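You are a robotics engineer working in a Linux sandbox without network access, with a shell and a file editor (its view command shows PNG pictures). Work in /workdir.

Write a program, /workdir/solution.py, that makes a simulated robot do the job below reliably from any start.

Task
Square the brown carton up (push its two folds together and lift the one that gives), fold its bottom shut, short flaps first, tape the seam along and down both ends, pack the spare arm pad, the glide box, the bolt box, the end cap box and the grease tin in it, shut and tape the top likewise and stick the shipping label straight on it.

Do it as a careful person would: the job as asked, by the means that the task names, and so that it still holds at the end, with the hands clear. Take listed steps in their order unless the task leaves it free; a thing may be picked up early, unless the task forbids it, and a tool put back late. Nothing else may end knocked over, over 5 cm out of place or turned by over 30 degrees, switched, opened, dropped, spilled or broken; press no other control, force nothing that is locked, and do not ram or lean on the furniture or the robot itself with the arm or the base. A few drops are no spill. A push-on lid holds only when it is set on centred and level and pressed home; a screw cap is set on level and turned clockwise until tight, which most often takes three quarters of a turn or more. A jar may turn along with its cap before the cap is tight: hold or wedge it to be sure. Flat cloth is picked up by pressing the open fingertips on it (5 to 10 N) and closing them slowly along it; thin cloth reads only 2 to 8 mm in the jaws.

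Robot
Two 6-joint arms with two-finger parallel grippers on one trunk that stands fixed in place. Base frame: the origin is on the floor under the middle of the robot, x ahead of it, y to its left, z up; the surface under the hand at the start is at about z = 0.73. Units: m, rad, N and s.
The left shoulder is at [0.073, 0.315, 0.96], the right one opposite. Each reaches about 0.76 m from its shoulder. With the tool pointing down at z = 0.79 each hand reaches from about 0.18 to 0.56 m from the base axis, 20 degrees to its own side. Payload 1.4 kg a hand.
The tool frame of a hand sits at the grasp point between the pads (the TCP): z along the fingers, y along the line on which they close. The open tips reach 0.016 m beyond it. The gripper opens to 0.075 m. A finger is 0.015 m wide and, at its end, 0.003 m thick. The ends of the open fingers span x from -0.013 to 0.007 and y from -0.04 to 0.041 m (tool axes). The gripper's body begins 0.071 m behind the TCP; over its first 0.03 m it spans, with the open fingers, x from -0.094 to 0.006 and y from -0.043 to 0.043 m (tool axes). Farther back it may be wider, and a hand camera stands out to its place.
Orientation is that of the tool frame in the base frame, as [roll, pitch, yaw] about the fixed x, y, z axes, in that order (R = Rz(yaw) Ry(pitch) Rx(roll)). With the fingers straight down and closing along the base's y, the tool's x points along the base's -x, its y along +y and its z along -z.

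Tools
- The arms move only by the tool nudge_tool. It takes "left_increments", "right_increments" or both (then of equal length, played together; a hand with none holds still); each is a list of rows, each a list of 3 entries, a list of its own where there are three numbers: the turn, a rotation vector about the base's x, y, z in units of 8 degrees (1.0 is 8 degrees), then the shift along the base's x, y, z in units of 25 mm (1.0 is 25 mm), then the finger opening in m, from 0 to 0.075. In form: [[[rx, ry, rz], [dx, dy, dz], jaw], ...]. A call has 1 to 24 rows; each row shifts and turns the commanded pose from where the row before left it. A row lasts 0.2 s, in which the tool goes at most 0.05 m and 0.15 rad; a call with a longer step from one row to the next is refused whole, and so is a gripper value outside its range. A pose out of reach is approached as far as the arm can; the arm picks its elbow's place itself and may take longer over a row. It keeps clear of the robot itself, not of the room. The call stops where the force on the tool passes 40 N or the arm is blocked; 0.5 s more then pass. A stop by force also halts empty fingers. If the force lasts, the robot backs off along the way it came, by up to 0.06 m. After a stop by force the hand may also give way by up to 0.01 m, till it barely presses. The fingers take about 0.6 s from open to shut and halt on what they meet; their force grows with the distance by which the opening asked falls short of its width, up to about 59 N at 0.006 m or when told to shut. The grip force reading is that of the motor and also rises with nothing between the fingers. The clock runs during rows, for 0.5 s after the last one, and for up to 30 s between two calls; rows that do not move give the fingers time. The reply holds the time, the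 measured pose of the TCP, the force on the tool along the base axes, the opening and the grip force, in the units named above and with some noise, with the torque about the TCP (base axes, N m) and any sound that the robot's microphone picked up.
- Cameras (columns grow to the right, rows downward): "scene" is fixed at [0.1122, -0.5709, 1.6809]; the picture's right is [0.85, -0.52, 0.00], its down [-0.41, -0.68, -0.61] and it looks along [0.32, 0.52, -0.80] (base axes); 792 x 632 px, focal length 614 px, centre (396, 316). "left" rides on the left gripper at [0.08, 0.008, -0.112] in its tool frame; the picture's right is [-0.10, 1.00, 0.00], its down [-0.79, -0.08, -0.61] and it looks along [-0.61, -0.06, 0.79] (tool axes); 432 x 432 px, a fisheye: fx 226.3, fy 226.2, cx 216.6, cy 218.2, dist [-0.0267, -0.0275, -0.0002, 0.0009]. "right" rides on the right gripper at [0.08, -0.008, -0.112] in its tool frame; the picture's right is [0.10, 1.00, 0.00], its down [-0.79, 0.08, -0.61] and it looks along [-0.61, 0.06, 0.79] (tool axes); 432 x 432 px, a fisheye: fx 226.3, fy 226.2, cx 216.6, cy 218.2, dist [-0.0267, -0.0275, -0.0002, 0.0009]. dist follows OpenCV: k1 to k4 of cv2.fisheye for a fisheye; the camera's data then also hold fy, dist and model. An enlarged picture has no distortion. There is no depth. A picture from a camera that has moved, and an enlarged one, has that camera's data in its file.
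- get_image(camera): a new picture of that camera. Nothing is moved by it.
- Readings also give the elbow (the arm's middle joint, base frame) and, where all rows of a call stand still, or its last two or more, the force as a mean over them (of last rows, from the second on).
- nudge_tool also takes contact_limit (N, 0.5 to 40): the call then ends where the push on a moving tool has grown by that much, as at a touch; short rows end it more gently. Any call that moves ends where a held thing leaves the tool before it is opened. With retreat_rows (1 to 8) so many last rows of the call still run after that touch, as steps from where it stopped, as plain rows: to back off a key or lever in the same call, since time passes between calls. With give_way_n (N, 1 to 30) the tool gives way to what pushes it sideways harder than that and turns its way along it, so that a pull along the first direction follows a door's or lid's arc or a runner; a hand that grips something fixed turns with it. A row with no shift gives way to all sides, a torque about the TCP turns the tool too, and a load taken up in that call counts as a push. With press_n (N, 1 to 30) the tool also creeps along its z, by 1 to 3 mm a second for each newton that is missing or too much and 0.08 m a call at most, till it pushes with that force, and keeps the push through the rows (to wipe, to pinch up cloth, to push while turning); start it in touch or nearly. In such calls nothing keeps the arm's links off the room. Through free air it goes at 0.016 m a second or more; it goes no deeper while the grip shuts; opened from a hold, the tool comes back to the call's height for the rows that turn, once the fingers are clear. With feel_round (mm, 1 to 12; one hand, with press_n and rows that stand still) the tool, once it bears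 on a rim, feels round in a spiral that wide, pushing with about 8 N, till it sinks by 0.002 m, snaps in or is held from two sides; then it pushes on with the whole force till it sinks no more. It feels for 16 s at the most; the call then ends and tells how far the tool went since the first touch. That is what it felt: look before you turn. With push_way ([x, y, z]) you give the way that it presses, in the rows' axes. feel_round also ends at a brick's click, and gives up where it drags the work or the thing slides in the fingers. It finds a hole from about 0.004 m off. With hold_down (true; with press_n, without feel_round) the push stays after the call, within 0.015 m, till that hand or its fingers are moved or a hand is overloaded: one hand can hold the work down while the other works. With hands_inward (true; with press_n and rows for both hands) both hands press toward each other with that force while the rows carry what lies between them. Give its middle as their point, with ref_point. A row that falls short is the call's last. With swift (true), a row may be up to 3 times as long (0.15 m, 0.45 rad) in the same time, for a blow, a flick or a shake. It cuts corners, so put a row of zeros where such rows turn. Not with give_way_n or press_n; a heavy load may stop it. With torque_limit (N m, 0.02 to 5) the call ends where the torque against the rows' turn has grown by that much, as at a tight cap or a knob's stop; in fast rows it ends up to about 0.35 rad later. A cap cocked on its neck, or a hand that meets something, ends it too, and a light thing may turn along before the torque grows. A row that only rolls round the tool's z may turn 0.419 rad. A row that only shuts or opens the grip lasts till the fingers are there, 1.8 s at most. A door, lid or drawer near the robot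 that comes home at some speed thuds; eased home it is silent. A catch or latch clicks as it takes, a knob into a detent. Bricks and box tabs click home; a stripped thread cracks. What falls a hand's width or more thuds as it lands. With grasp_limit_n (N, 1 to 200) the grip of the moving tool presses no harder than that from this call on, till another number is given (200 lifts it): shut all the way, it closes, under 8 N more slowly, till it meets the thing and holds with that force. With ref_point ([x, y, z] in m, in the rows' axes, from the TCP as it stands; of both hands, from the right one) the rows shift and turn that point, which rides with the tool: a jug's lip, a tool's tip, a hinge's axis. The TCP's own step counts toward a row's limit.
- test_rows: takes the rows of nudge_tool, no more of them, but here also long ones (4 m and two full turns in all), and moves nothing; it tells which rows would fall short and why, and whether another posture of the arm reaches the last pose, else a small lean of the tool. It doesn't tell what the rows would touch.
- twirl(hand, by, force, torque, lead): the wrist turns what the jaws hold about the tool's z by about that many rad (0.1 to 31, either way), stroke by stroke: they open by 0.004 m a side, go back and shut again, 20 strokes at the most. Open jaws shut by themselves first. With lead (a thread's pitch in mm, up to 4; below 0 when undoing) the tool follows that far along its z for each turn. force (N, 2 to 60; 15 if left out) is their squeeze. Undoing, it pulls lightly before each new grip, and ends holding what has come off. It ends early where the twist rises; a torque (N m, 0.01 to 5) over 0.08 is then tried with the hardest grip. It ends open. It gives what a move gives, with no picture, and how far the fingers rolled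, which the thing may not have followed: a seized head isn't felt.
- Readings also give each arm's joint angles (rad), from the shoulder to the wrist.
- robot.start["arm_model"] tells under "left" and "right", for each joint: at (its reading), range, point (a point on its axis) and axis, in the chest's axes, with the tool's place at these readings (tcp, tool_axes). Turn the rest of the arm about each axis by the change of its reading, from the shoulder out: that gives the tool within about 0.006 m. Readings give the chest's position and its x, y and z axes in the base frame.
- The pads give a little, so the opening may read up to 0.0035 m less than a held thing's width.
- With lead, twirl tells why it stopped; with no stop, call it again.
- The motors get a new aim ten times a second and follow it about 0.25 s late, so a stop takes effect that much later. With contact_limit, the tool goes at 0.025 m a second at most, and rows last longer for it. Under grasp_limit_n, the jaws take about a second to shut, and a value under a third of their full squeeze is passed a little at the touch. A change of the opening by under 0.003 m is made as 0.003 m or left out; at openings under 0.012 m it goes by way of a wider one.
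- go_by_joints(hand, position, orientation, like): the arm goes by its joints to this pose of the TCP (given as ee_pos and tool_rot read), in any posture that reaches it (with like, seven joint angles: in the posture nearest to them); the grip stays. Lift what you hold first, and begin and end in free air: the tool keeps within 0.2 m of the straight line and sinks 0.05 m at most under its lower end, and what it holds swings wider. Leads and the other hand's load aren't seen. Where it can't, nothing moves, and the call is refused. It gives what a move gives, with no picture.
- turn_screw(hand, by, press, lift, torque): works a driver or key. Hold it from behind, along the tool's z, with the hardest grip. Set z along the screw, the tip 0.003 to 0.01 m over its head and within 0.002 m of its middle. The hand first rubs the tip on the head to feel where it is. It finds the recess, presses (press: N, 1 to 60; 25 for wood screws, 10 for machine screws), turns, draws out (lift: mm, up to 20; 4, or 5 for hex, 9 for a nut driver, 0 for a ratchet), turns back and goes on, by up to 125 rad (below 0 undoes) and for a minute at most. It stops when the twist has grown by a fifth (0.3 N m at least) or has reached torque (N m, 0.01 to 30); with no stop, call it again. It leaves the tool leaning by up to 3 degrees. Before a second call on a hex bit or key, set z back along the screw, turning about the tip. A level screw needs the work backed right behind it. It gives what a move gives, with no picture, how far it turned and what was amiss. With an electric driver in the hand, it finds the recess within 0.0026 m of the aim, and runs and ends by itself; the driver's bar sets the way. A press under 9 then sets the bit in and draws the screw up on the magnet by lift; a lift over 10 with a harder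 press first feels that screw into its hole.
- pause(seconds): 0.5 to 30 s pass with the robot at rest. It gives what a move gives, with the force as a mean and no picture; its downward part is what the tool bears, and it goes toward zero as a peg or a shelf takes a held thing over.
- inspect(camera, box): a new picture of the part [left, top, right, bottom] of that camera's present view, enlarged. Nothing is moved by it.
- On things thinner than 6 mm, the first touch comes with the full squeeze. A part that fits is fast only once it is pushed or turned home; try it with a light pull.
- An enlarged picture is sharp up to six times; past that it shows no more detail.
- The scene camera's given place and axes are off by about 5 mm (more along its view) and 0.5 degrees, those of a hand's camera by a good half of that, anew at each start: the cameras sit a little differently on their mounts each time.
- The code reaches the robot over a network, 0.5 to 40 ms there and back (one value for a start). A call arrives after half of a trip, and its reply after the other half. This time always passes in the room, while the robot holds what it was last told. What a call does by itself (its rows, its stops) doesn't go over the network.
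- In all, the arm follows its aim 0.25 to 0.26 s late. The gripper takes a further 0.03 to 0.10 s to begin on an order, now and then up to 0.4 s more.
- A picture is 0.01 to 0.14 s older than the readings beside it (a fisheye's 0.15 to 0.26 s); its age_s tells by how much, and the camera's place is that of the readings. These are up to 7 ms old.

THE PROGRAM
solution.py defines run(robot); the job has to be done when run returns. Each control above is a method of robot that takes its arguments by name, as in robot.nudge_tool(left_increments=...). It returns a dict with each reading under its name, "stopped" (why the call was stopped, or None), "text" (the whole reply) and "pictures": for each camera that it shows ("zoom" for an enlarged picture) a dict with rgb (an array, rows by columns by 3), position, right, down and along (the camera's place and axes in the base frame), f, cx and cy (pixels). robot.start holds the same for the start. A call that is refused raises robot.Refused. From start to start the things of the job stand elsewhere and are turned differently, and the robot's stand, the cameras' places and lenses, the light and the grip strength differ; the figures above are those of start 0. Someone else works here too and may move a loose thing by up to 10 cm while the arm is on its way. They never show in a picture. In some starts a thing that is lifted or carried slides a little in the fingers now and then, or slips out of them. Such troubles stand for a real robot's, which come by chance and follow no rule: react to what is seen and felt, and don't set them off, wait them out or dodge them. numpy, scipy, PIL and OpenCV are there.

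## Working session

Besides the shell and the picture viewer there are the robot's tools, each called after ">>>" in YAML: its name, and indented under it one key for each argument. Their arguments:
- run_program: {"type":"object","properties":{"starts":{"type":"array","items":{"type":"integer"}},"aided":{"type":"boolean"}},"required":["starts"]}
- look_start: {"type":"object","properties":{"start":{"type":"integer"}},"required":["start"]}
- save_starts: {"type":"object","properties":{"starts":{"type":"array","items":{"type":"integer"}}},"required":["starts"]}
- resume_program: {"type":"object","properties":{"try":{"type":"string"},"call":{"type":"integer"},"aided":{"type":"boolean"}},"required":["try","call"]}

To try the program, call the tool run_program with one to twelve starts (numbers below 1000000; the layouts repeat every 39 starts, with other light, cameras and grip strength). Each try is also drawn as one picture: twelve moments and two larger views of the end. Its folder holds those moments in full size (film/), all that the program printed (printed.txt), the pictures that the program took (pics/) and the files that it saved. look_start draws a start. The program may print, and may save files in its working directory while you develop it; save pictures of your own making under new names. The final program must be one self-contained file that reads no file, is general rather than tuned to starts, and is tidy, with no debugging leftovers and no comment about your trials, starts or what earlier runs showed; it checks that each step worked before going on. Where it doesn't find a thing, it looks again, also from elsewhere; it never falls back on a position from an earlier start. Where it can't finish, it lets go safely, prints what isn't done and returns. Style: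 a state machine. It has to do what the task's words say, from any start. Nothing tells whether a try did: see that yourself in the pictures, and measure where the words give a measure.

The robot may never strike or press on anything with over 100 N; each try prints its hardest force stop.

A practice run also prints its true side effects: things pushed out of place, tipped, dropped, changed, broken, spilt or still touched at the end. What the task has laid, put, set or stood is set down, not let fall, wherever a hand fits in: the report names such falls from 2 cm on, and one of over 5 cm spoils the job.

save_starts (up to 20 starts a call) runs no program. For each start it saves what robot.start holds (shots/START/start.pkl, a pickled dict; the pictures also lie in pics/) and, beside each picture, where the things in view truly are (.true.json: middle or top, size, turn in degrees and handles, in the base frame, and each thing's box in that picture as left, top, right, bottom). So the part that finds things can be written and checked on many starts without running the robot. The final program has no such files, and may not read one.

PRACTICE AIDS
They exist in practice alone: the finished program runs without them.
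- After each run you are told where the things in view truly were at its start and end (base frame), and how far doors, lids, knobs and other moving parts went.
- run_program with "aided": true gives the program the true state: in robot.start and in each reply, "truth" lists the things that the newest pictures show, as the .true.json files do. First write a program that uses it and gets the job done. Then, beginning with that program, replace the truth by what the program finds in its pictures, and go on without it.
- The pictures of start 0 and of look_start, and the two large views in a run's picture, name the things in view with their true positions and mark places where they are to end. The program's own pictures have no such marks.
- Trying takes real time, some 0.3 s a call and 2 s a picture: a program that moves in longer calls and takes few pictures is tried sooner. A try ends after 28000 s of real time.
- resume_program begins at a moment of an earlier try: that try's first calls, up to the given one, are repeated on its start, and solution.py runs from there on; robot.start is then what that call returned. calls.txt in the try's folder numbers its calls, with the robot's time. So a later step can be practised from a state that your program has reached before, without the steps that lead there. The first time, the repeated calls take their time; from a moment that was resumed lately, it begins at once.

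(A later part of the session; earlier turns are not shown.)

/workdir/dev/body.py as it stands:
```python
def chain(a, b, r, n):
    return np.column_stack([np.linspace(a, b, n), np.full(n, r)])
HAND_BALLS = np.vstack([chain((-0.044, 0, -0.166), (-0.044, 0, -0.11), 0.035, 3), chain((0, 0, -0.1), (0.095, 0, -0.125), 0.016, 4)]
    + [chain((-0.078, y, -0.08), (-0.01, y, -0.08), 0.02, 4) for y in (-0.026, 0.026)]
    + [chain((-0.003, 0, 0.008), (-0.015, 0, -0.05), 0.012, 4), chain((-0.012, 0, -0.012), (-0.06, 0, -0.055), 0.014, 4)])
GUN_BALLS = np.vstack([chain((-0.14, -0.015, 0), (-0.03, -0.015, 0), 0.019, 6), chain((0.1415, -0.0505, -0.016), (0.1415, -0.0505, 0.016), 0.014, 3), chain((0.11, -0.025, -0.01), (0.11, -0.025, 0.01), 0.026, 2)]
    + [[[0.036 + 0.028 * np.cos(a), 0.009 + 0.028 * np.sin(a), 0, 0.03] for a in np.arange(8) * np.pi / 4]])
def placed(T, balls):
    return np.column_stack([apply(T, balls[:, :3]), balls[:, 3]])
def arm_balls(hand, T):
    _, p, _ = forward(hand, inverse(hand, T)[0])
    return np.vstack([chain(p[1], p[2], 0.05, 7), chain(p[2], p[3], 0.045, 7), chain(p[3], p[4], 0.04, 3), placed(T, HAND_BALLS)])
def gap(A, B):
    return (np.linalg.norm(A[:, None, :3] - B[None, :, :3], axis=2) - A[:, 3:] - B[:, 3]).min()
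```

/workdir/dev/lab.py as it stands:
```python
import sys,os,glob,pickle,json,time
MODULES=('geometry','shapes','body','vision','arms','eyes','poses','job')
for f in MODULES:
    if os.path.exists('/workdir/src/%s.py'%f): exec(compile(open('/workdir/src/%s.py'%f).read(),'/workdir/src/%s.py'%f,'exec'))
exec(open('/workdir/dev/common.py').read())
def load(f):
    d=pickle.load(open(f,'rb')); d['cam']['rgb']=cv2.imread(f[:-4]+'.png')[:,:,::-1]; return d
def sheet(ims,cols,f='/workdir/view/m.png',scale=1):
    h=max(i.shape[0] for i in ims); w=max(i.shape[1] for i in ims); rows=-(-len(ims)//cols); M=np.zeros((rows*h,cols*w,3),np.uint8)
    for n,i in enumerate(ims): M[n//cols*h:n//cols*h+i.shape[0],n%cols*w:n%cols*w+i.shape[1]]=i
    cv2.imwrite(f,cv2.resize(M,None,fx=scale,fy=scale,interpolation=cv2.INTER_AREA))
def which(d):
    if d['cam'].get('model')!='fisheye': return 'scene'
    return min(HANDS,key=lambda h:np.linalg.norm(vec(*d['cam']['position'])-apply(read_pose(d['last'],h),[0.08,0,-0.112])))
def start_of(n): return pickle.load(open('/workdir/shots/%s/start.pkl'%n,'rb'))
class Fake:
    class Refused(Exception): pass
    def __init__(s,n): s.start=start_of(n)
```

```bash
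cd /workdir; cat dev/job2.py dev/e16.py dev/gun.py
```

```text
STOP='drag'
def level(K):
    a=K[:3,0]; return frame(rot(Z*np.arctan2(a[1],a[0])),[*K[:2,3],TABLE])
def floor_frame(K,th):
    return level(K@wall_frames(th)['front'])
def poke(C,y,z,side,tilt,fw=15,x=0):
    return C@tip([x,y,z],[np.tan(fw*DEG),-side*np.tan(tilt*DEG),-1],[-1,0,0])
def least(hand,make,options,margin=0.12):
    m=[inverse(hand,make(o))[1] for o in options]
    return next((o for o,v in zip(options,m) if v>margin),options[int(np.argmax(m))])
def reach(hand,C,y,z,tilt,lo=3,x=0,after=np.eye(4)):
    "poke with the least forward lean that is in reach"
    make=lambda f:poke(C,y,z,SIDE[hand],tilt,f,x)@after
    return make(least(hand,make,np.arange(lo,50,1.0),0.13))
def corner(a): return vec(-0.12-WIDTH*np.cos(a*DEG)-CARD*np.sin(a*DEG),0.008+WIDTH*np.sin(a*DEG))
def s_open(g):
    K,th,_=g.carton(); C=floor_frame(K,th); b=C[:3,1]; x=float(np.clip(0.5-apply(C,[0,-0.3,0])[0],-0.025,0))
    P=lambda h:apply(inv(C)@g.pose(h),0.016*Z)
    L=lambda y,z:reach('left',C,y,z,30,3,x); R=lambda y,z,t=0:reach('right',C,y,z,t,6,x)
    if not g.mount:
        g.swing(left=L(0.12,0.07),right=R(-0.23,0.08),jaws=dict(left=0,right=0)); calibrate(g,'left'); calibrate(g,'right')
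    g.move(left=L(0.13,0.025),right=R(-0.299,0.03)); g.settle(*HANDS)
    el=fold_edge(g,'left',C@shift(x,0,0),0.12,0.002)-0.12; er=fold_edge(g,'right',C@shift(x,0,0),-0.29,0.012)+0.29; log('edges',round(el,4),round(er,4))
    g.move(left=L(0.128+el,0.02),right=R(-0.299+er,0.025)); g.settle(*HANDS)
    g.move(left=L(0.128+el,-0.005),right=R(-0.299+er,-0.005),step=0.008)
    zl,zr=P('left')[2],P('right')[2]+0.001
    g.push['left']=-3*Z
    g.move(left=g.goal['left'],right=R(-0.28+er,zr),step=0.005); yl,yr=P('left')[1],P('right')[1]; log('clamp %.4f %.4f %.4f z %.4f %.4f'%(yl-el,yr-er,yl-yr,zl,zr))
    def press(f,a):
        g.push['left']=-3*Z-f*b; g.push['right']=f*b
        y,z=corner(a)-corner(2)+[yr+0.00033*f,zr]
        return dict(left=L(yl-0.00033*f,zl-0.003),right=R(y,z))
    gap=lambda:np.linalg.norm(P('left')-P('right'))-yl+yr
    def note(tag):
        K,t,_=g.carton(tag); log('   ',tag,g.load('left').round(1),g.load('right').round(1),'open %.1f'%(t/DEG),'gap %.1f'%(1000*gap()),'tilt %.1f'%(K[2,1]/DEG),'y %.3f'%apply(inv(C),floor_frame(K,t)[:3,3])[1]); return t/DEG
    def run_way(way,step=0.012): g.move(step=step,**{h:[w[h] for w in way] for h in HANDS})
    for f,a in ((5,2),(10,3),(10,11),(15,11),(20,11),(25,12),(30,12)):
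        g.move(step=0.008,**press(f,a))
        if gap()<-0.012-0.001*f: log('slip'); return
        if f>10 and note('f%d'%f)>5: break
    for f,a in ((20,16),(12,22),(5,35)): g.move(step=0.008,**press(f,a))
    if note('gave')<10: return
    run_way([press(2,a) for a in range(40,86,5)]); note('upright')
    run_way([press(0,a) for a in range(80,20,-10)],0.025)
    C=C@shift(0,yl-el-0.126,0); Cl=C@shift(0,el,0); C=C@shift(0,er,0); down=shift(0,-0.07,0)
    def vee(a,C=C,dz=0,dy=0):
        t=np.interp(a,[40,90],[25,32]); y,z=corner(a)+[dy,dz]
        return reach('right',C,y+0.03*np.cos(t*DEG)+0.06*np.sin(t*DEG)**2/np.cos(t*DEG)*np.interp(a,[60,90],[1,0]),z-0.03*np.sin(t*DEG),t,15,x)
    g.move(right=[R(-0.30,0.085,15),R(-0.30,0.13,25)])
    g.move(right=reach('right',C,-0.275,0.12,25,15,x),jaws=dict(right=0.06))
    g.move(right=vee(15,dy=-0.025),step=0.015)
    g.move(right=vee(15,dy=0.005),step=0.01); g.push['right']=3*b
    g.rows(dict(right=[vee(a) for a in range(18,62,4)]))
    g.push['right']=1.5*b-2*Z
    g.rows(dict(right=[vee(a) for a in range(62,91,4)])); note('90')
    g.push['left']=0*Z; g.push['right']=1.5*b-1*Z; C1=C@down
    g.move(left=reach('left',Cl,0.126,0.018,30,13,x),right=vee(90),step=0.008)
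    g.move(left=reach('left',Cl@down,0.122,0.018,30,13,x),right=vee(90,C1),step=0.012)
    g.push['right']=1.5*b-3*Z; g.move(right=vee(92,C1))
    return 'crease'
def s_crease(g):
    K,th,_=g.carton(); C=floor_frame(K,th); b=C[:3,1]
    def top(a,dz=0): return reach('left',C,-0.03-WIDTH*np.cos(a*DEG),0.004+0.004*np.sin(a*DEG)+WIDTH*np.sin(a*DEG)+dz,15,10)
    g.move(left=[reach('left',C,0.16,0.05,30,15),reach('left',C,0.16,0.21,30,15),top(th/DEG,0.03)]); g.carton('leftover')
    g.move(left=top(th/DEG,-0.002),step=0.008); g.push['left']=-4*Z+1*b; g.move(left=g.goal['left']); g.say('press')
    g.push['right']=0*Z
    g.move(right=[shift(*(-0.03*b+0.02*Z))@g.goal['right'],shift(*(-0.09*b+0.07*Z))@g.goal['right']]); g.carton('handed')
    g.rows(dict(left=[top(a) for a in range(92,113,4)])); g.push['left']=-1*Z; g.carton('112')
    g.rows(dict(left=[top(a) for a in range(116,141,4)])); g.say('over',['left']); g.carton('over')
    g.push['left']=0*Z
    g.rows(dict(left=[top(a,0.006) for a in range(136,102,-4)]+[top(100,0.03),top(100,0.07)])); g.carton('free')
    return 'stand'
def s_stand(g):
    K,th,_=g.carton(); C=level(K); y=-0.085*np.cos(th); D=frame(np.eye(3),[0.55,C[1,3],TABLE]); D[:3,:3]=rot(Z*np.arctan2(C[1,3],0.55))
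    def pusher(h,C,x,z): return least_pose(h,lambda f:C@tip([x,y+SIDE[h]*0.085,z],[np.tan(f*DEG),-SIDE[h]*0.25,-1],-X),range(15,45))
    g.move(**{h:pusher(h,C,-0.17,0.22) for h in HANDS},jaws=dict(left=0,right=0)); g.move(**{h:pusher(h,C,-0.165,0.16) for h in HANDS})
    g.move(step=0.015,**{h:[pusher(h,C,-0.145,0.16),pusher(h,D,-0.145,0.16)] for h in HANDS}); g.carton('pushed')
    return 'pinch'
def least_pose(h,make,options,margin=0.1): return make(least(h,make,options,margin))
def s_pinch(g):
    K,th,_=g.carton(); C=level(K); W=wall_frames(th); s=vec(0,-np.cos(th),np.sin(th))
    def pinch(h,phi,depth=0.022):
        z=np.cos(phi*DEG)*X-np.sin(phi*DEG)*s
        return C@tip([-0.133+depth,SIDE[h]*0.122,K[2,3]-TABLE],z,-s-0.3*X)
    phi={h:least(h,lambda p:pinch(h,p,-0.015),range(24,60,2),0.06) for h in HANDS}; log(phi)
    g.move(**{h:[shift(0,0,0.05)@pinch(h,45,-0.04),pinch(h,phi[h],-0.015)] for h in HANDS},jaws=dict(left=0.05,right=0.05)); g.settle(*HANDS); g.say('before'); g.carton('before')
    g.move(step=0.012,**{h:pinch(h,phi[h]) for h in HANDS}); g.carton('in')
    g.grip(n=5,left=0,right=0,kw=dict(grasp_limit_n=20)); g.say('pinch'); g.carton('pinch')
    P0=apply(C,[-0.111,0,K[2,3]-TABLE]); yaw0=np.arctan2(C[1,0],C[0,0]); goal=vec(0.45,-0.02); YAW=42*DEG
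    def hold(rho,dz=0):
        u=rho/90; rho*=DEG; z=TABLE+0.248*np.sin(rho)+0.089*np.cos(rho)+dz; xy=P0[:2]+(goal-P0[:2])*min(1,u*1.8)
        return {h:frame(rot(Z*(yaw0+(YAW-yaw0)*u**2))@rot(Y*rho),[*xy,z])@tool([-0.007,SIDE[h]*0.122,0],[np.cos(phi[h]*DEG),0,-np.sin(phi[h]*DEG)],-Z-0.3*X)@shift(0,0,-0.008) for h in HANDS}
    def go(way): g.move(**{h:[w[h] for w in way] for h in HANDS})
    go([hold(r,0.015) for r in np.linspace(4,44,11)]+[hold(48,0.008),hold(50,0)]); g.say('up'); g.carton('up')
    for h in HANDS:
        g.grip(n=2,**{h:0.016}); phi[h]=-24; g.move(**{h:hold(50)[h]}); g.grip(n=4,**{h:0}); g.say('regrip'); g.carton('regrip')
    go([hold(r,0.006) for r in np.linspace(54,90,10)]); g.say('erect'); g.carton('erect'); go([hold(90,-0.002)])
    g.grip(n=2,left=0.03,right=0.03); g.carton('let')
    g.move(**{h:shift(0,0,0.04)@g.goal[h] for h in HANDS}); g.carton('clear')
    return 'short'
def upright(K):
    return shift(0,0,K[2,3]-TABLE)@floor(K)
def on_flap(side,a,r,half,z0,off=0.004):
    a*=DEG; return side*(half-r*np.sin(a)+off*np.cos(a)),z0+r*np.cos(a)+off*np.sin(a)
def s_short(g):
    if g.n==395:
        for h in HANDS: g.cmd[h]=g.goal[h]=g.pose(h); g.bias[h]=np.zeros(6); g.lead[h]=np.zeros(6)
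    K,th,_=g.carton(); U=upright(K)
    def at(h,a,r=None,off=0.007):
        s=SIDE[h]; y,z=on_flap(s,a,r or np.interp(a,[0,60,140],[0.068,0.062,0.054]),0.12,0.047,off); lean=np.interp(a,[0,90,140],[25,25,5])*DEG
        return least_pose(h,lambda f:U@tip([-0.015,y,z],[np.tan(f*DEG),-s*np.tan(lean),-1],-X),range(0,60,2),0.13)
    def implied(h):
        p=apply(inv(U)@g.pose(h),0.016*Z); d,z=0.12-SIDE[h]*p[1],p[2]-0.047
        return (np.arctan2(d,z)+np.arcsin(0.007/np.hypot(d,z)))/DEG
    g.move(**{h:[least_pose(h,lambda f:tip([*g.goal[h][:2,3],U[2,3]+0.18],[np.tan(f*DEG),-SIDE[h]*0.5,-1],-X),range(0,70,2)),at(h,0,0.125,0.025),at(h,0,0.068,0.022)] for h in HANDS},jaws=dict(left=0,right=0))
    g.rows({h:[at(h,a) for a in np.arange(0,141,5)] for h in HANDS})
    for h in HANDS: g.push[h]=2.5*unit(SIDE[h]*U[:3,1]-0.8*Z)
    aim={h:150 for h in HANDS}
    for k in range(4):
        g.rows({h:[at(h,aim[h])]*3 for h in HANDS}); log([round(implied(h)) for h in HANDS]); g.carton('bend')
        if min(map(implied,HANDS))>147: break
        for h in HANDS: aim[h]+=np.clip(151-implied(h),0,10)
    g.say('fold'); g.call('pause',seconds=30); g.carton('held')
    for h in HANDS: g.push[h]=0*Z
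    g.rows({h:[at(h,a) for a in np.arange(140,69,-10)] for h in HANDS}); g.carton('rest')
    return 'long'
def s_long(g):
    K,th,_=g.carton(); U=upright(K); y=0.06
    R=lambda a:np.interp(a,[0,40,70,90],[0.074,0.068,0.066,0.066])
    def front(a,r=None,off=0.007,y=y,least=35):
        x,z=on_flap(-1,a,r or R(a),0.085,0.051,off)
        return least_pose('right',lambda f:U@tip([x,y,z],[np.tan(f*DEG),np.tan(30*DEG),-1],-X),range(least,60,2))
    def back(a,r=None,off=0.007):
        x,z=on_flap(1,a,r or R(a),0.085,0.051,off)
        return least_pose('left',lambda f:U@tip([x,y,z],[np.tan(f*DEG),-np.tan(45*DEG),-1],Y),range(0,60,2))
    g.move(left=[shift(0,0,0.07)@g.goal['left'],back(0,0.11,-0.07),back(0,0.11,0.03),back(0,0.075,0.022)],right=[front(0,0.075,-0.08,-0.06),front(0,0.11,-0.05,-0.07),front(0,0.11,0.03),front(0,0.052,0.022)]); g.say('before'); g.carton('before')
    c=U[:3,0]; cs=lambda a:np.cos(a*DEG); sn=lambda a:np.sin(a*DEG)
    def stroke(tag,*keys):
        "keys: back angle, r, force, front angle, r, force"
        W=np.vstack([np.linspace(p,q,int(max(abs(p[0]-q[0]),abs(p[3]-q[3]),12)/4)+1)[1:] for p,q in zip(keys,keys[1:])])
        g.rows(dict(left=[back(w[0],w[1]) for w in W],right=[front(w[3],w[4]) for w in W]),forces=dict(left=[-w[2]*(cs(w[0])*c+sn(w[0])*Z) for w in W],right=[w[5]*(cs(w[3])*c-sn(w[3])*Z) for w in W])); g.say(tag); g.carton(tag)
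    stroke('one',(0,.075,0,0,.05,0),(16,.075,5.2,10,.05,5),(34,.074,5.4,10,.05,4.5))
    stroke('two',(34,.074,5.4,10,.05,4.5),(24,.074,2,4,.05,2),(24,.05,2,4,.075,1.5),(30,.05,6,16,.075,5.2),(30,.05,5,50,.072,5.5))
    stroke('three',(30,.05,5,50,.072,5.5),(30,.072,4,48,.072,5),(50,.07,5.6,52,.07,5.6),(70,.067,5.8,70,.067,5.8))
    stroke('four',(70,.067,5.8,70,.067,5.8),(90,.066,6,90,.066,6))
    return 'shut'
def s_shut(g):
    K,th,_=g.carton(); U=upright(K); c=U[:3,0]; g.call('pause',seconds=15)
    g.push['right']=g.push['left']=0*Z
    g.move(**{h:[shift(*(SIDE[h]*0.015*c+0.04*Z))@g.goal[h],shift(*(SIDE[h]*0.03*c+0.08*Z))@g.goal[h]] for h in HANDS}); g.carton('let')
    return 'gun'
def s_hold(g):
    K,th,_=g.carton(); U=upright(K); y=0.06
    def L(a):
        x,z=on_flap(1,a,0.064,0.085,0.051,0.007); return U@tip([0,y,z],[0,-1,-1],Y),min(0.075,2*x-0.003)
    g.move(left=shift(0,0,0.035)@L(52)[0],jaws=dict(left=0.072)); g.settle('left'); g.carton('above')
    A=range(48,93,4); g.rows(dict(left=[L(a)[0] for a in A]),jaws=dict(left=[L(a)[1] for a in A]),forces=dict(left=[-np.interp(a,[52,90],[0,13])*Z for a in A])); g.say('held',['left']); g.carton('held')
    return 'tape'
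def true_gun(g):
    G=g.pose('right')@inv(g.H); g.snap('gun',G[:3,3],0.2); t=g.T['red tape gun']
    a,b=unit(G[:3,:3]@vec(-0.094,-0.015,0)),unit(vec(*t['handles'][0])-t['centre']); G=frame(rot(np.cross(a,b))@G[:3,:3],t['centre'])
    H=inv(G)@g.pose('right'); log('    gun moved',(apply(inv(H),ROLLER)-apply(inv(g.H),ROLLER))*1000); g.H=H; g.point['right']=apply(inv(H),ROLLER)
def s_tape(g):
    K,th,_=g.carton(); U=upright(K); c,b=U[:3,0],U[:3,1]; nose=np.arctan2(-b[1],-b[0]); r=0.012; top=0.055; end=0.124
    P=lambda y,z,al:gun_pose(apply(U,[0,y,z]),nose,al)@g.H
    at=lambda:apply(inv(U)@g.pose('right')@inv(g.H),ROLLER)
    def step(y,z,al,F,hold=None):
        g.push['right']=F; kw={}
        if hold is not None: g.push['left']=hold; kw=dict(left=g.goal['left'])
        n=LOG.tell(); h=g.move(right=P(y,z,al),step=0.008,**kw).get('heard'); LOG.seek(n); LOG.truncate()
        log('  ',(at()*1000).round(0),(U[:3,:3].T@g.load('right')).round(1),h or ''); return h or ''
    g.move(right=shift(0,0,0.08)@g.goal['right']); g.swing(right=[shift(0,-0.05,0)@P(-end-0.05,0.12,60),P(-end-0.05,0.09,85)]); g.move(right=P(-end-r-0.035,0.02,88)); true_gun(g)
    g.move(right=P(-end-r-0.01,0.001,88)); g.settle('right')
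    for f in (3,6): step(-end-r,0.001,88,f*b,-13*Z-0.5*f*b)
    for z in (0.023,0.045): step(-end-r,z,88,6*b+1*Z)
    step(-end-r,top+0.004,88,1*b,-13*Z); step(-end-0.006,top+r+0.002,86,0*b); step(-end+0.012,top+r+0.002,84,0*b)
    Ys=np.linspace(-0.11,0.11,12)
    for y in Ys[:6]: step(y,top+r,82,-7*Z+1*b)
    L=lambda z:U@tip([0.06,0.08,top+z],[-np.tan(35*DEG),-np.tan(55*DEG),-1],Y)
    g.push['left']=0*Z; g.move(left=shift(*(0.02*b+0.03*Z))@g.goal['left']); g.move(left=L(0.03),jaws=dict(left=0)); g.move(left=L(0.003),step=0.01); g.push['left']=-12*Z; g.move(left=L(0.003))
    for y in Ys[6:]:
        step(y,top+r,np.interp(y,[0,0.12],[78,32]),-7*Z+1*b)
        if 0.06<y<0.08: true_gun(g)
    step(0.114,top+r,30,0*Z); step(end+0.006,top+r+0.002,28,0*Z); step(end+r+0.002,top+0.002,26,0*Z); step(end+r+0.002,top-0.016,25,0*Z)
    for f in (3,6): step(end+r,top-0.016,25,-f*b,-12*Z+0.5*f*b)
    for z in (0.017,-0.003): step(end+r,z,25,-6*b-1*Z)
    for al in range(40,71,4):
        if 'snap' in step(end+r,-0.003,al,-5*b): break
    step(end+r+0.03,-0.003,40,0*b,-12*Z)
    g.push['left']=0*Z; g.move(left=L(0.04)); g.swing(left=tool([0.38,0.36,0.98],[0.2,0,-1],-X)); g.move(right=[P(end+r+0.03,0.12,40),P(0,0.13,50),shift(0,-0.2,0)@P(-0.12,0.13,60)]); g.snap('all',K[:3,3],0.15)
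    return 'park'
def s_park(g):
    G=frame(rot(Z*65*DEG),[0.44,-0.408,0.771]); up=lambda d:shift(0,0,d)@G@g.H
    g.swing(right=up(0.13)); true_gun(g); g.move(right=up(0.03)); true_gun(g); g.move(right=up(-0.002),step=0.01); g.weight['right']=None; g.point['right']=vec(0,0,0.014); g.grip(n=3,right=0.06); g.move(right=up(0.08))
    g.swing(right=tool([0.42,-0.3,0.98],[0.3,0,-1],-X),jaws=dict(right=0))
    return 'drag'
def s_drag(g):
    K,th,_=g.carton(); U=upright(K); U[2,3]=TABLE; c=U[:3,0]
    def hands(z,out=0,spin=0,U=U):
        W={}
        for h,lam,az,roll in(('left',50,-45,20),('right',50,-20,60)):
            n=SIDE[h]*U[:3,0]; p=apply(U,[0,0,z])+(0.094+out)*n; d=-np.cos(lam*DEG)*n+np.sin(lam*DEG)*(-np.cos(az*DEG)*Z+np.sin(az*DEG)*np.cross(Z,n))
            W[h]=turn(U[:3,0]*spin*DEG,p)@tip(p,d,-X)@turn(Z*roll*DEG)
        return W
    g.move(**{h:[hands(0.21,0.03)[h],hands(0.101,0.025)[h]] for h in HANDS},jaws=dict(left=0,right=0)); g.settle(*HANDS); g.carton('beside')
    def where(tag):
        K=g.carton(tag)[0]; log('    tips',[(apply(inv(K)@g.pose(h),0.016*Z)*1000).round() for h in HANDS])
    g.move(step=0.008,**hands(0.101)); g.push.update({h:-SIDE[h]*10*c for h in HANDS}); g.move(**hands(0.101)); g.say('squeeze'); where('squeeze')
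    V=frame(U[:3,:3],[0.43,-0.02,TABLE])
    g.move(step=0.012,**hands(0.125)); where('up')
    g.move(step=0.012,**hands(0.145,U=V,spin=10)); where('up')
    g.move(step=0.008,**hands(0.178,U=V,spin=15)); g.say('up'); where('up'); g.call('pause',seconds=2); where('up3')
    g.move(step=0.012,**hands(0.12,U=V,spin=15)); where('down'); g.move(step=0.008,**hands(0.088,U=V,spin=15)); g.say('down'); where('down')
    g.push['left']=g.push['right']=0*Z; g.move(**hands(0.095,0.025,U=V)); g.move(**hands(0.21,0.03,U=V)); g.carton('stood')
    return 'pack'
def side_hands(U,z,out=0):
    W={}
    for h,lam,az,roll in(('left',50,-45,20),('right',50,-20,60)):
        n=SIDE[h]*U[:3,0]; p=apply(U,[0,0,z])+(0.094+out)*n; d=-np.cos(lam*DEG)*n+np.sin(lam*DEG)*(-np.cos(az*DEG)*Z+np.sin(az*DEG)*np.cross(Z,n))
        W[h]=tip(p,d,-X)@turn(Z*roll*DEG)
    return W
def floor(K):
    b=K[:3,1]*np.sign(K[1,1]-K[0,1]); return frame(rot(Z*(np.arctan2(b[1],b[0])-np.pi/2)),[*K[:2,3],TABLE])
def slide(g,x,y,yaw):
    U=floor(g.carton()[0]); V=frame(rot(Z*yaw*DEG),[x,y,TABLE])
    g.move(**{h:[side_hands(U,0.21,0.03)[h],side_hands(U,0.07,0.025)[h]] for h in HANDS},jaws=dict(left=0,right=0))
    g.move(step=0.008,**side_hands(U,0.07)); g.push.update({h:-SIDE[h]*7*U[:3,0] for h in HANDS}); g.move(**side_hands(U,0.07))
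    g.move(step=0.012,**side_hands(V,0.07)); g.say('slid'); g.push['left']=g.push['right']=0*Z
    g.move(**{h:[side_hands(V,0.07,0.025)[h],side_hands(V,0.21,0.03)[h]] for h in HANDS}); g.carton('slid')
def s_pack(g):
    slide(g,0.375,-0.005,49); g.swing(right=tool([0.4,-0.3,0.98],[0.3,0,-1],-X))
    return 'board'
def thing(g,name):
    t=g.T[name]; return frame(rot(Z*t.get('yaw',0)*DEG),t['centre'])
def board_pose(g):
    g.snap('board',g.T['spare arm pad']['centre'],0.3); return thing(g,'spare arm pad')@shift(0,-0.095,-0.012)
def drag_board(g,p,q,f=22):
    def P(p,dz): return least_pose('left',lambda l:tip(p+dz*Z,[np.tan(l*DEG),0,-1],Y),range(0,60,2))
    g.move(left=[P(p,0.2),P(p,0.05)],jaws=dict(left=0)); g.settle('left'); g.move(left=P(p,0),step=0.01); g.push['left']=-f*Z; g.move(left=P(p,0)); g.say('press',['left'])
    U=np.linspace(0,1,int(np.linalg.norm(q-p)/0.012)+2)
    g.rows(dict(left=[P(p+u*(q-p),0) for u in U]),forces=dict(left=[-f*Z+0.5*f*unit(q-p)*min(1,i/3) for i,u in enumerate(U)])); g.say('dragged',['left'])
    g.push['left']=0*Z; g.goal['left']=g.pose('left'); g.move(left=[shift(0,0,0.03)@g.pose('left'),P(q,0.15)])
def s_board(g):
    B=board_pose(g); log(B[:3,3]); p=apply(B,[0,0.043,0])
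    drag_board(g,p,p+vec(0.43-B[0,3],0,0)); B=board_pose(g); log(B[:3,3],g.T['spare arm pad']['yaw'])
    return 'items'
ITEMS={'spare arm pad':(0.024,0.05,0,0.04,0.004),'glide box':(0.038,0.05,0,-0.04,0.004),'bolt box':(0.03,0.06,90,0.04,0.028),'grease tin':(0.03,0.052,0,-0.04,0.042),'end cap box':(0.034,0.055,90,0.04,0.058)}
def s_items(g):
    for name,(hgt,wid,ang,cx,z0) in ITEMS.items():
        g.snap('item',g.T[name]['centre'],0.2); I=thing(g,name); grab=tool([0.008,0,hgt/2+0.001],-Z,-X); up=lambda T,d:shift(0,0,d)@T
        O=max((I@turn(Z*(ang+k)*DEG) for k in ((0,180) if 'tin' not in name else (0,90,180,270))),key=lambda O:inverse('left',O@grab)[1]); H=O@grab
        over=lambda H,z:least_pose('left',lambda l:turn(np.cross(unit((H[:3,3]-SHOULDER['left'])*[1,1,0]),Z)*l*DEG,[*H[:2,3],z])@frame(H[:3,:3],[*H[:2,3],z]),range(0,50,2))
        g.move(left=over(g.goal['left'],0.96)); g.swing(left=over(H,0.96),jaws=dict(left=0.075)); g.move(left=up(H,0.04)); g.settle('left'); g.move(left=H,step=0.012); g.settle('left')
        g.grip(n=6,left=0,kw=dict(grasp_limit_n=12)); g.say('grip',['left']); g.move(left=up(H,0.05)); g.move(left=over(H,0.97)); g.say('lifted',['left'])
        U=floor(g.carton()[0]); D=U@shift(cx,0,0.004+z0+hgt/2)@turn(-Z*90*DEG)@grab
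        g.swing(left=over(D,0.97)); g.move(left=[over(D,0.91),over(D,0.86)]); g.settle('left'); g.snap('in',cam='left'); g.move(left=up(D,0.015),step=0.015); g.settle('left'); g.move(left=up(D,-0.002),step=0.006); g.say('set',['left'])
        g.grip(n=2,left=wid+0.012); g.move(left=[over(D,0.86),over(D,0.93)]); g.snap('out',cam='left'); K=g.carton()[0]; t=g.T[name]; log(name,apply(inv(floor(K)),t['centre']),t.get('yaw'))
    return 'packed'
def s_packed(g):
    slide(g,0.46,-0.04,49); g.move(**{h:shift(0,0,0.02)@g.goal[h] for h in HANDS})
    return 'short'
def gun_frame(g):
    t=g.T['red tape gun']; return frame(rot(Z*t['yaw']*DEG),t['centre'])
def s_gun(g):
    Hn=tool([-0.075,-0.015,-0.004],[np.tan(10*DEG),0,-1],-X); up=lambda T,d=0.07:shift(0,0,d)@T
    g.swing(right=tool([0.4,-0.38,0.95],[0.2,0,-1],-X),jaws=dict(right=0.06)); g.snap('gun',cam='right'); G=gun_frame(g)
    if abs(g.T['red tape gun']['yaw'])<30: turn_gun(g,G,Hn,up)
    take_gun(g,up)
    return 'hold'
def turn_gun(g,G,Hn,up):
    g.move(right=up(G@Hn)); g.settle('right'); g.move(right=G@Hn,step=0.015); g.grip(n=5,right=0,kw=dict(grasp_limit_n=200)); g.say('grip',['right'])
    g.weight['right']=(4.3,apply(inv(Hn),[0.01,0,0])); G2=G@shift(-0.075,-0.05,0)@turn(Z*65*DEG)
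    g.move(right=[up(G@Hn,0.04),up(G2@Hn,0.04)]); g.move(right=up(G2@Hn,-0.002),step=0.01); g.weight['right']=None; g.grip(n=3,right=0.06)
    g.move(right=up(G2@Hn)); g.snap('turned',cam='right')
def take_gun(g,up):
    G=gun_frame(g)
    g.H=H=tool([-0.075,-0.015,-0.004],[np.tan(12*DEG),0,-1],X)
    g.swing(right=up(G@H)); g.settle('right'); g.move(right=G@H,step=0.015); g.grip(n=5,right=0); g.say('grip',['right']); g.snap('regrip',cam='right')
    g.weight['right']=(4.3,apply(inv(H),[0.01,0,0])); g.point['right']=apply(inv(H),ROLLER)
    g.move(right=up(G@H,0.16))
def run(robot):
    g=Rig(robot,STATE); st=getattr(g,'stage','open')
    while st:
        try: st=globals()['s_'+st](g)
        except Abort: g.say('abort'); g.carton('abort'); return
        if st and st==STOP: g.mark(st); break
        if st: g.mark(st)
def s_label(g):
    g.snap('leaflet',vec(0.78,-0.05,0.79),0.09)
    slide(g,0.47,-0.06,88); g.swing(left=tool([0.38,0.36,0.98],[0.2,0,-1],-X))
    L=thing(g,'shipping label')@turn(Z*90*DEG); phi=20*DEG
    def grab(L,back=0,up=0): return max((L@tip([-0.057+0.018-back,0,up],[np.cos(phi),0,-np.sin(phi)],s*Y) for s in(-1,)),key=lambda T:inverse('right',T)[1])
    for s in(1,-1): log(inverse('right',L@tip([-0.04,0,0],[np.cos(phi),0,-np.sin(phi)],s*Y)))
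    g.swing(right=grab(L,0.05,0.06),jaws=dict(right=0.03)); g.move(right=grab(L,0.035,0)); g.settle('right'); g.snap('before',cam='right'); g.move(right=grab(L),step=0.01); g.settle('right'); g.snap('in',cam='right')
    g.grip(n=5,right=0,kw=dict(grasp_limit_n=20)); g.say('pinch',['right']); g.snap('pinch',L[:3,3],0.12)
    g.move(right=grab(L,0.02,0.015),step=0.008); g.say('peel',['right']); g.snap('peel',L[:3,3],0.12); g.move(right=[grab(L,0.07,0.03),grab(L,0.08,0.09)],step=0.015); g.say('off',['right']); g.snap('off',g.pose('right')[:3,3]+[0.04,0,0],0.12); g.snap('off',cam='right'); log(g.T['shipping label'])
    g.L=L
    return 'stick'
def s_stick(g):
    U=floor(g.carton()[0]); L=U@shift(-0.04,0,0.107)@turn(-Z*90*DEG); phi=20*DEG
    grab=lambda back=0,up=0:L@tip([-0.057+0.018-back,0,up],[np.cos(phi),0,-np.sin(phi)],-Y)
    g.swing(right=grab(0,0.08)); g.snap('over',L[:3,3],0.14); g.move(right=grab(0,0.035),step=0.01); g.snap('low',L[:3,3],0.14); g.move(right=grab(0,0.008),step=0.008); g.say('down',['right']); g.snap('down',L[:3,3],0.14); log(g.T['shipping label'])
    g.grip(n=3,right=0.008); g.snap('open',L[:3,3],0.14); g.move(right=[grab(0.03,0.008),grab(0.05,0.06)],step=0.008); g.snap('away',L[:3,3],0.14); log(g.T['shipping label'],L[:3,3])
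    return 'end'
STOP='end'
ROLLER=vec(0.1415,-0.0505,0)
def gun_pose(p,nose,alpha):
    """gun frame with the roller's centre at p, nose heading `nose` (angle), pitched down by alpha"""
    R=rot(Z*nose)@rot(Y*alpha*DEG)@rot(X*np.pi/2)
    return frame(R,vec(*p)-R@ROLLER)
```

```bash
cd /workdir; cat dev/rig0.py; grep -n "GUN_BALLS" dev/body.py; cat dev/t10.py; cat dev/e17.py
```

```text
import pickle, time
np.set_printoptions(precision=3,suppress=True,linewidth=170)
LOG=open('log.txt','w')
def log(*a):
    print(*a,file=LOG); LOG.flush()

def project(cam,P):
    P=np.atleast_2d(P)-cam['position']
    x,y,z=P@cam['right'],P@cam['down'],P@cam['along']
    if cam.get('model')=='fisheye':
        r=np.hypot(x,y)+1e-12; t=np.arctan2(r,z); k=cam['dist']
        d=t*(1+k[0]*t**2+k[1]*t**4+k[2]*t**6+k[3]*t**8)
        return np.column_stack([cam['cx']+cam['f']*d*x/r,cam['cy']+cam['fy']*d*y/r])
    return np.column_stack([cam['cx']+cam['f']*x/z,cam['cy']+cam['f']*y/z])

def tip(p,z,x): return tool(vec(*p)-0.016*unit(z),z,vec(*x))
WATCH=['brown carton','brown carton inside']
STIFF=vec(80,80,80,10,10,10)
FRICTION=vec(0.006,0.021,0.0165,0.017,0.02,0.014)
STRICT=True
class Abort(Exception): pass
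class Rig:
    def __init__(s,robot,state=None):
        s.robot=robot; s.last=robot.start; s.n=0; s.T={}; s.hist=[]; s.k=0; s.marks={}; s.mount={}
        if state: s.__dict__.update(state)
        else:
            s.cmd={h:read_pose(s.last,h) for h in HANDS}
            s.jaw={h:0.075 for h in HANDS}; s.goal=dict(s.cmd); s.push={h:np.zeros(3) for h in HANDS}; s.pushed=dict(s.push); s.weight={}; s.point={h:vec(0,0,0.014) for h in HANDS}; s.lead={h:np.zeros(6) for h in HANDS}; s.bias={h:np.zeros(6) for h in HANDS}
            pic=(robot.start.get('pictures') or {}).get('scene') or s.call('get_image',camera='scene')['pictures']['scene']
            s.scene={k:v for k,v in pic.items() if k!='rgb'}; s.size=pic['rgb'].shape[:2]
            s.take(robot.start)
    def mark(s,name,**kw):
        s.call('pause',seconds=0.5)
        st=dict(cmd={h:s.cmd[h].copy() for h in HANDS},jaw=dict(s.jaw),goal=s.goal,push=s.push,pushed=s.pushed,weight=s.weight,point=s.point,lead=s.lead,bias=s.bias,scene=s.scene,size=s.size,T=dict(s.T),n=s.n,box=getattr(s,'box',None),stage=name,mount=s.mount,H=getattr(s,'H',None),**kw)
        s.marks[name]=pickle.loads(pickle.dumps(st)); pickle.dump(s.marks,open('marks.pkl','wb')); log('MARK',name,'call',s.n)
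    def take(s,r):
        for t in r.get('truth') or []: s.T[t['name']]=dict(t,at=s.n)
    def call(s,name,**kw):
        s.n+=1
        r=getattr(s.robot,name)(**kw)
        if 'left_ee_pos' in r: s.last=r
        if name in('get_image','inspect'): s.take(r)
        odd={k:v for k,v in r.items() if not(k.startswith('left_') or k.startswith('right_') or k.startswith('chest') or 'stops so far' in k or 'joints allow' in k or 'times; it' in k or k in('text','clock','pictures','truth','taken')) and v is not None}
        if odd: log('   !',s.n,name,str(odd)[:200])
        return r
    def pose(s,h): return read_pose(s.last,h)
    def force(s,h): return np.array(s.last.get(h+'_mean force',s.last[h+'_contact_force']))
    def say(s,tag,hands=HANDS):
        for h in hands:
            T=s.pose(h); C=s.goal[h]
            log(f'{s.n:3d} {tag:8s}{h[0]} p',T[:3,3],'dp',((T-C)[:3,3]*1000).round(0).astype(int),'dr',(rotvec(T[:3,:3]@C[:3,:3].T)/DEG).round(1),'F',s.force(h).round(0).astype(int),'L',s.load(h).round(1),'j %.4f %.0f'%(s.last[h+'_opening'],s.last[h+'_finger_force']))
    def rows(s,paths,jaws=None,rest=2,forces={},**kw):
        paths={h:list(p)+[p[-1]]*rest for h,p in paths.items()}
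        n=max(len(p) for p in paths.values()); plan={h:[] for h in paths}; warned=0
        q={h:inverse(h,s.goal[h])[0] for h in paths}; prev={h:s.cmd[h] for h in paths}; lead={h:s.lead[h].copy() for h in paths}
        for k in range(n):
            nxt={}
            for h,p in paths.items():
                T=p[min(k,len(p)-1)]; qn,m=inverse(h,T)
                if m<0 and not warned: warned=1; log('   unreachable',h,k,qn)
                lead[h]=np.clip(lead[h]+(qn-q[h])/0.004,-1,1); q[h]=qn
                if h in forces: s.push[h]=s.pushed[h]=np.array(forces[h][min(k,len(forces[h])-1)],float)
                j=(jaws or {}).get(h,s.jaw[h]); j=j[min(k,len(j)-1)] if np.ndim(j) else j
                nxt[h]=forward(h,np.clip(qn+lead[h]*FRICTION+s.bias[h]+s.offset(h,qn,(k+1)/max(1,min(n-rest,4))),JOINT_LOW+0.004,JOINT_HIGH-0.004))[0],j,T,lead[h].copy()
            m=max(1,*[int(np.ceil(max(np.linalg.norm((nxt[h][0]-prev[h])[:3,3])/0.049,np.linalg.norm(rotvec(nxt[h][0][:3,:3]@prev[h][:3,:3].T))/0.148))) for h in paths])
            for h in paths:
                plan[h]+=[(blend(prev[h],nxt[h][0],(i+1)/m),)+nxt[h][1:] for i in range(m)]; prev[h]=nxt[h][0]
        for h in paths: s.pushed[h]=s.push[h].copy()
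        n=len(plan[h]); size=int(np.ceil(n/np.ceil(n/24)))
        for i in range(0,n,size):
            args={}
            for h,p in plan.items():
                rows=[]
                for T,j,goal,ld in p[i:i+size]:
                    rows.append([(rotvec(T[:3,:3]@s.cmd[h][:3,:3].T)/(8*DEG)).tolist(),((T-s.cmd[h])[:3,3]/0.025).tolist(),float(j)])
                    s.cmd[h],s.jaw[h],s.goal[h],s.lead[h]=T,j,goal,ld
                args[h+'_increments']=rows
            r=s.call('nudge_tool',**args,**kw)
            s.hist.append((dict(s.cmd),{k:v for k,v in r.items() if k not in('text','truth')})); pickle.dump(s.hist,open('hist.pkl','wb'))
            if any('out of reach' in k and 'short by 0.00' not in str(v) for k,v in r.items()) and STRICT: log(r['text'][:600]); raise Abort()
            if r['stopped']:
                for h in paths: s.cmd[h]=s.goal[h]=s.pose(h); s.lead[h]=np.zeros(6); s.bias[h]=np.zeros(6)
                break
        return r
    def offset(s,h,q,u=1):
        T,P,A=forward(h,q); F=s.pushed[h]+min(u,1)*(s.push[h]-s.pushed[h])
        tau=np.cross(A,apply(T,s.point[h])-P)@F
        if s.weight.get(h): tau=tau+np.cross(A,apply(T,s.weight[h][1])-P)@Z*s.weight[h][0]
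        return tau/STIFF
    def load(s,h):
        q=inverse(h,s.pose(h))[0]; T,P,A=forward(h,q)
        d=inverse(h,s.cmd[h])[0]-q-s.lead[h]*FRICTION
        if s.weight.get(h): d=d-np.cross(A,apply(T,s.weight[h][1])-P)@Z*s.weight[h][0]/STIFF
        J=np.cross(A,apply(T,s.point[h])-P)/STIFF[:,None]
        return np.linalg.lstsq(J/FRICTION[:,None],d/FRICTION,rcond=None)[0]
    def settle(s,*hands,tol=0.004,n=2):
        for _ in range(n):
            todo={}
            for h in hands:
                e=inverse(h,s.goal[h])[0]-inverse(h,s.pose(h))[0]; off=np.abs(e)>tol
                if off.any():
                    same=off&(np.sign(e)*s.lead[h]>0.5)
                    s.bias[h]=s.bias[h]+np.where(off,np.where(same,1,0.7)*e,0)
                    s.lead[h]=np.where(off,np.sign(e),s.lead[h]); todo[h]=[s.goal[h]]
            if not todo: return
            s.rows(todo)
    def move(s,step=0.03,ang=0.12,jaws=None,kw={},**goals):
        """goals: hand -> pose or list of way poses (same count)"""
        goals={h:(g if isinstance(g,list) else [g]) for h,g in goals.items()}
        paths={h:[] for h in goals}; prev={h:s.goal[h] for h in goals}
        for k in range(max(len(g) for g in goals.values())):
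            nxt={h:g[min(k,len(g)-1)] for h,g in goals.items()}
            n=max(1,*[int(np.ceil(max(np.linalg.norm((nxt[h]-prev[h])[:3,3])/step,np.linalg.norm(rotvec(nxt[h][:3,:3]@prev[h][:3,:3].T))/ang)-1e-6)) for h in goals])
            for h in goals: paths[h]+=[blend(prev[h],nxt[h],(i+1)/n) for i in range(n)]
            prev=nxt
        return s.rows(paths,jaws,**kw)
    def swing(s,jaws=None,**goals):
        """joint-space move"""
        qs={h:[inverse(h,s.goal[h])[0]]+[inverse(h,t)[0] for t in (g if isinstance(g,list) else [g])] for h,g in goals.items()}
        W={h:[forward(h,a+(b-a)*u)[0] for a,b in zip(q,q[1:]) for u in np.linspace(0,1,201)[1:]] for h,q in qs.items()}
        paths={}
        for h,w in W.items():
            p=[]; prev=s.goal[h]
            for a,b in zip(w,w[1:]):
                if np.linalg.norm((b-prev)[:3,3])>0.04 or np.linalg.norm(rotvec(b[:3,:3]@prev[:3,:3].T))>0.14: p.append(a); prev=a
            paths[h]=p+[w[-1]]
        return s.rows(paths,jaws)
    def grip(s,n=2,kw={},**jaws):
        return s.rows({h:[s.goal[h]]*n for h in jaws},jaws,**kw)
    def snap(s,name,at=None,r=0.25,cam='scene'):
        if cam!='scene' or at is None:
            rep=s.call('get_image',camera=cam); p=rep['pictures'][cam]
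        else:
            c=project(s.scene,at)[0]; h=s.scene['f']*r/((at-s.scene['position'])@s.scene['along']); H,W=s.size
            w=min(h*W/H,W/2); h=min(h,H/2); x=np.clip(c[0],w,W-w); y=np.clip(c[1],h,H-h)
            rep=s.call('inspect',camera='scene',box=[int(x-w),int(y-h),int(x+w),int(y+h)]); p=rep['pictures']['zoom']
        s.k+=1; f=f's{s.k:02d}_{name}'
        cv2.imwrite(f+'.png',p['rgb'][:,:,::-1])
        pickle.dump(dict(cam={k:v for k,v in p.items() if k!='rgb'},truth=rep.get('truth'),last={k:v for k,v in s.last.items() if k not in('pictures','truth')},cmd=dict(s.cmd)),open(f+'.pkl','wb'))
        if rep.get('truth'):
            s.box=truth_carton(rep['truth'],getattr(s,'box',None))
            log('    ',f,show_carton(s.box) if s.box else '')
        return p
    def carton(s,name='look',r=0.27):
        b=getattr(s,'box',None) or truth_carton(s.T.values())
        s.snap(name,b[0][:3,3],r); return s.box[:3]
6:GUN_BALLS = np.vstack([chain((-0.14, -0.015, 0), (-0.03, -0.015, 0), 0.019, 6), chain((0.1415, -0.0505, -0.016), (0.1415, -0.0505, 0.016), 0.014, 3), chain((0.11, -0.025, -0.01), (0.11, -0.025, 0.01), 0.026, 2)]
exec(open('/workdir/dev/lab.py').read())
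O=pickle.load(open('/workdir/dev/cams.pkl','rb'))
for run in sorted(glob.glob('/workdir/runs/061*'))[:int(sys.argv[1])]:
    D=[load(f) for f in sorted(glob.glob(run+'/s*.pkl'))]; things=[t for d in D for t in d['truth']]; P=true_poses(things); K=truth_carton(things)
    r=Fake(run.split('start')[1]); A=Arms(r); E=Eyes(r,A); V=[]; t=time.time()
    for i in [0,1,2,3,4,5,6,7,15,16,17,18,19]:
        A.reply=D[i]['last']; V.append(E.view_of(which(D[i]),D[i]['cam']))
        if len(sys.argv)>2: v=View(D[i]['cam']); print(i,v.table_grey())
    E.first_look(V[:3]); print(run[-2:],'first',time.time()-t,off(E.carton.middle(),K[0]),*[off(E.things[n],P[n]) for n in E.things if n in P],sep=' | ')
    m=E.calibrate(V,(14,10,7,5,3)); print('   cal',round(m,2),time.time()-t)
    E.find_small_things(V[:3]); print('   small',time.time()-t); m=E.calibrate(V,(4,3,2,1.5,1.3)); print('   cal',round(m,2),time.time()-t)
    G=K[0]@inv(E.carton.middle()); print('   gauge',off(E.carton.middle(),K[0]),'open',K[1]/DEG)
    for n in P: print('    ',n[:8].ljust(8),off(G@E.things[n],P[n]))
    oo=[o for o in O if o['run']==run]
    for h in HANDS:
        e=[]
        for d,o in zip(D,oo):
            if which(d)==h and o['u'][:3].max()<0.0025:
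                A.reply=d['last']; v=E.view_of(h,d['cam']); c=vec(0,0,0.17); e.append(apply(G@v.pose,c)-apply(o['true'],c))
        print('    ',h,(A[h].stray[:6]/DEG).round(1),A[h].stray[6:]*1000,(E.mount[h][:3]*1000).round(1),'err',(np.mean(e,0)*1000).round(1),(np.std(e,0)*1000).round(1))
    if len(sys.argv)>2:
        ims=[]
        for v,i in list(zip(V,[0,1,2,3,4,5,6,7,15,16,17,18,19]))[1:5]:
            if v.camera=='left':
                im=draw(v,D[i]['cam']['rgb'],E.parts(),k=2.5); c=(v.project(E.things['order board'][:3,3])[0]*2.5).astype(int).clip(250,830); ims.append(im[c[1]-250:c[1]+250,c[0]-250:c[0]+250])
        sheet(ims,3); print([(t['name'],t['yaw'],t['size']) for t in D[0]['truth'] if 'carton' not in t['name'] and 'yaw' in t])
    if len(sys.argv)>3:
        for i,(d,o) in enumerate(zip(D,oo)):
            h=which(d); A.reply=d['last']; v=E.view_of(h,d['cam']); Dl=inv(o['true'])@G@v.pose
            if h=='left': print(i,(Dl[:3,3]*1000).round(1),(rotvec(Dl[:3,:3])/DEG).round(2),'world',((G@v.pose-o['true'])[:3,3]*1000).round(1),(rotvec((G@v.pose)[:3,:3]@o['true'][:3,:3].T)/DEG).round(2),(o['u'][:3]*1000).round(1),round(o['m'],2))
def park(h): return tool([0.33,SIDE[h]*0.42,1.0],[0.25,-SIDE[h]*0.1,-1],-X)
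def run(robot):
    g=Rig(robot,STATE); rng=np.random.default_rng(1)
    g.swing(left=park('left'),right=park('right')); g.snap('scene'); g.snap('park',cam='left'); g.snap('park',cam='right')
    c=g.box[0][:3,3]
    for h in HANDS:
        for k in range(12):
            while True:
                p=vec(rng.uniform(.33,.55),c[1]+SIDE[h]*rng.uniform(-.05,.25),rng.uniform(.87,1.0)); z=unit(c+[*rng.uniform(-.06,.06,2),0]-p)
                T=tool(p,z,-X)@turn(Z*rng.uniform(-1.8,1.8))@turn(Y*0.1); q,m=inverse(h,T); q0=inverse(h,g.goal[h])[0]
                if m<0.1: continue
                B=[placed(forward(h,q0+u*(q-q0))[0],HAND_BALLS) for u in np.linspace(0,1,12)]; B=np.vstack(B)
                if (B[:,2]-B[:,3]).min()>0.84 and B[:,0].min()>0.2 and B[:,0].max()<0.62 and (SIDE[h]*B[:,1]).min()>-0.2: break
            g.swing(jaws={h:[0.075,0][k%2]},**{h:T}); g.snap('p',cam=h)
        g.swing(**{h:park(h)})
STRICT=False
```

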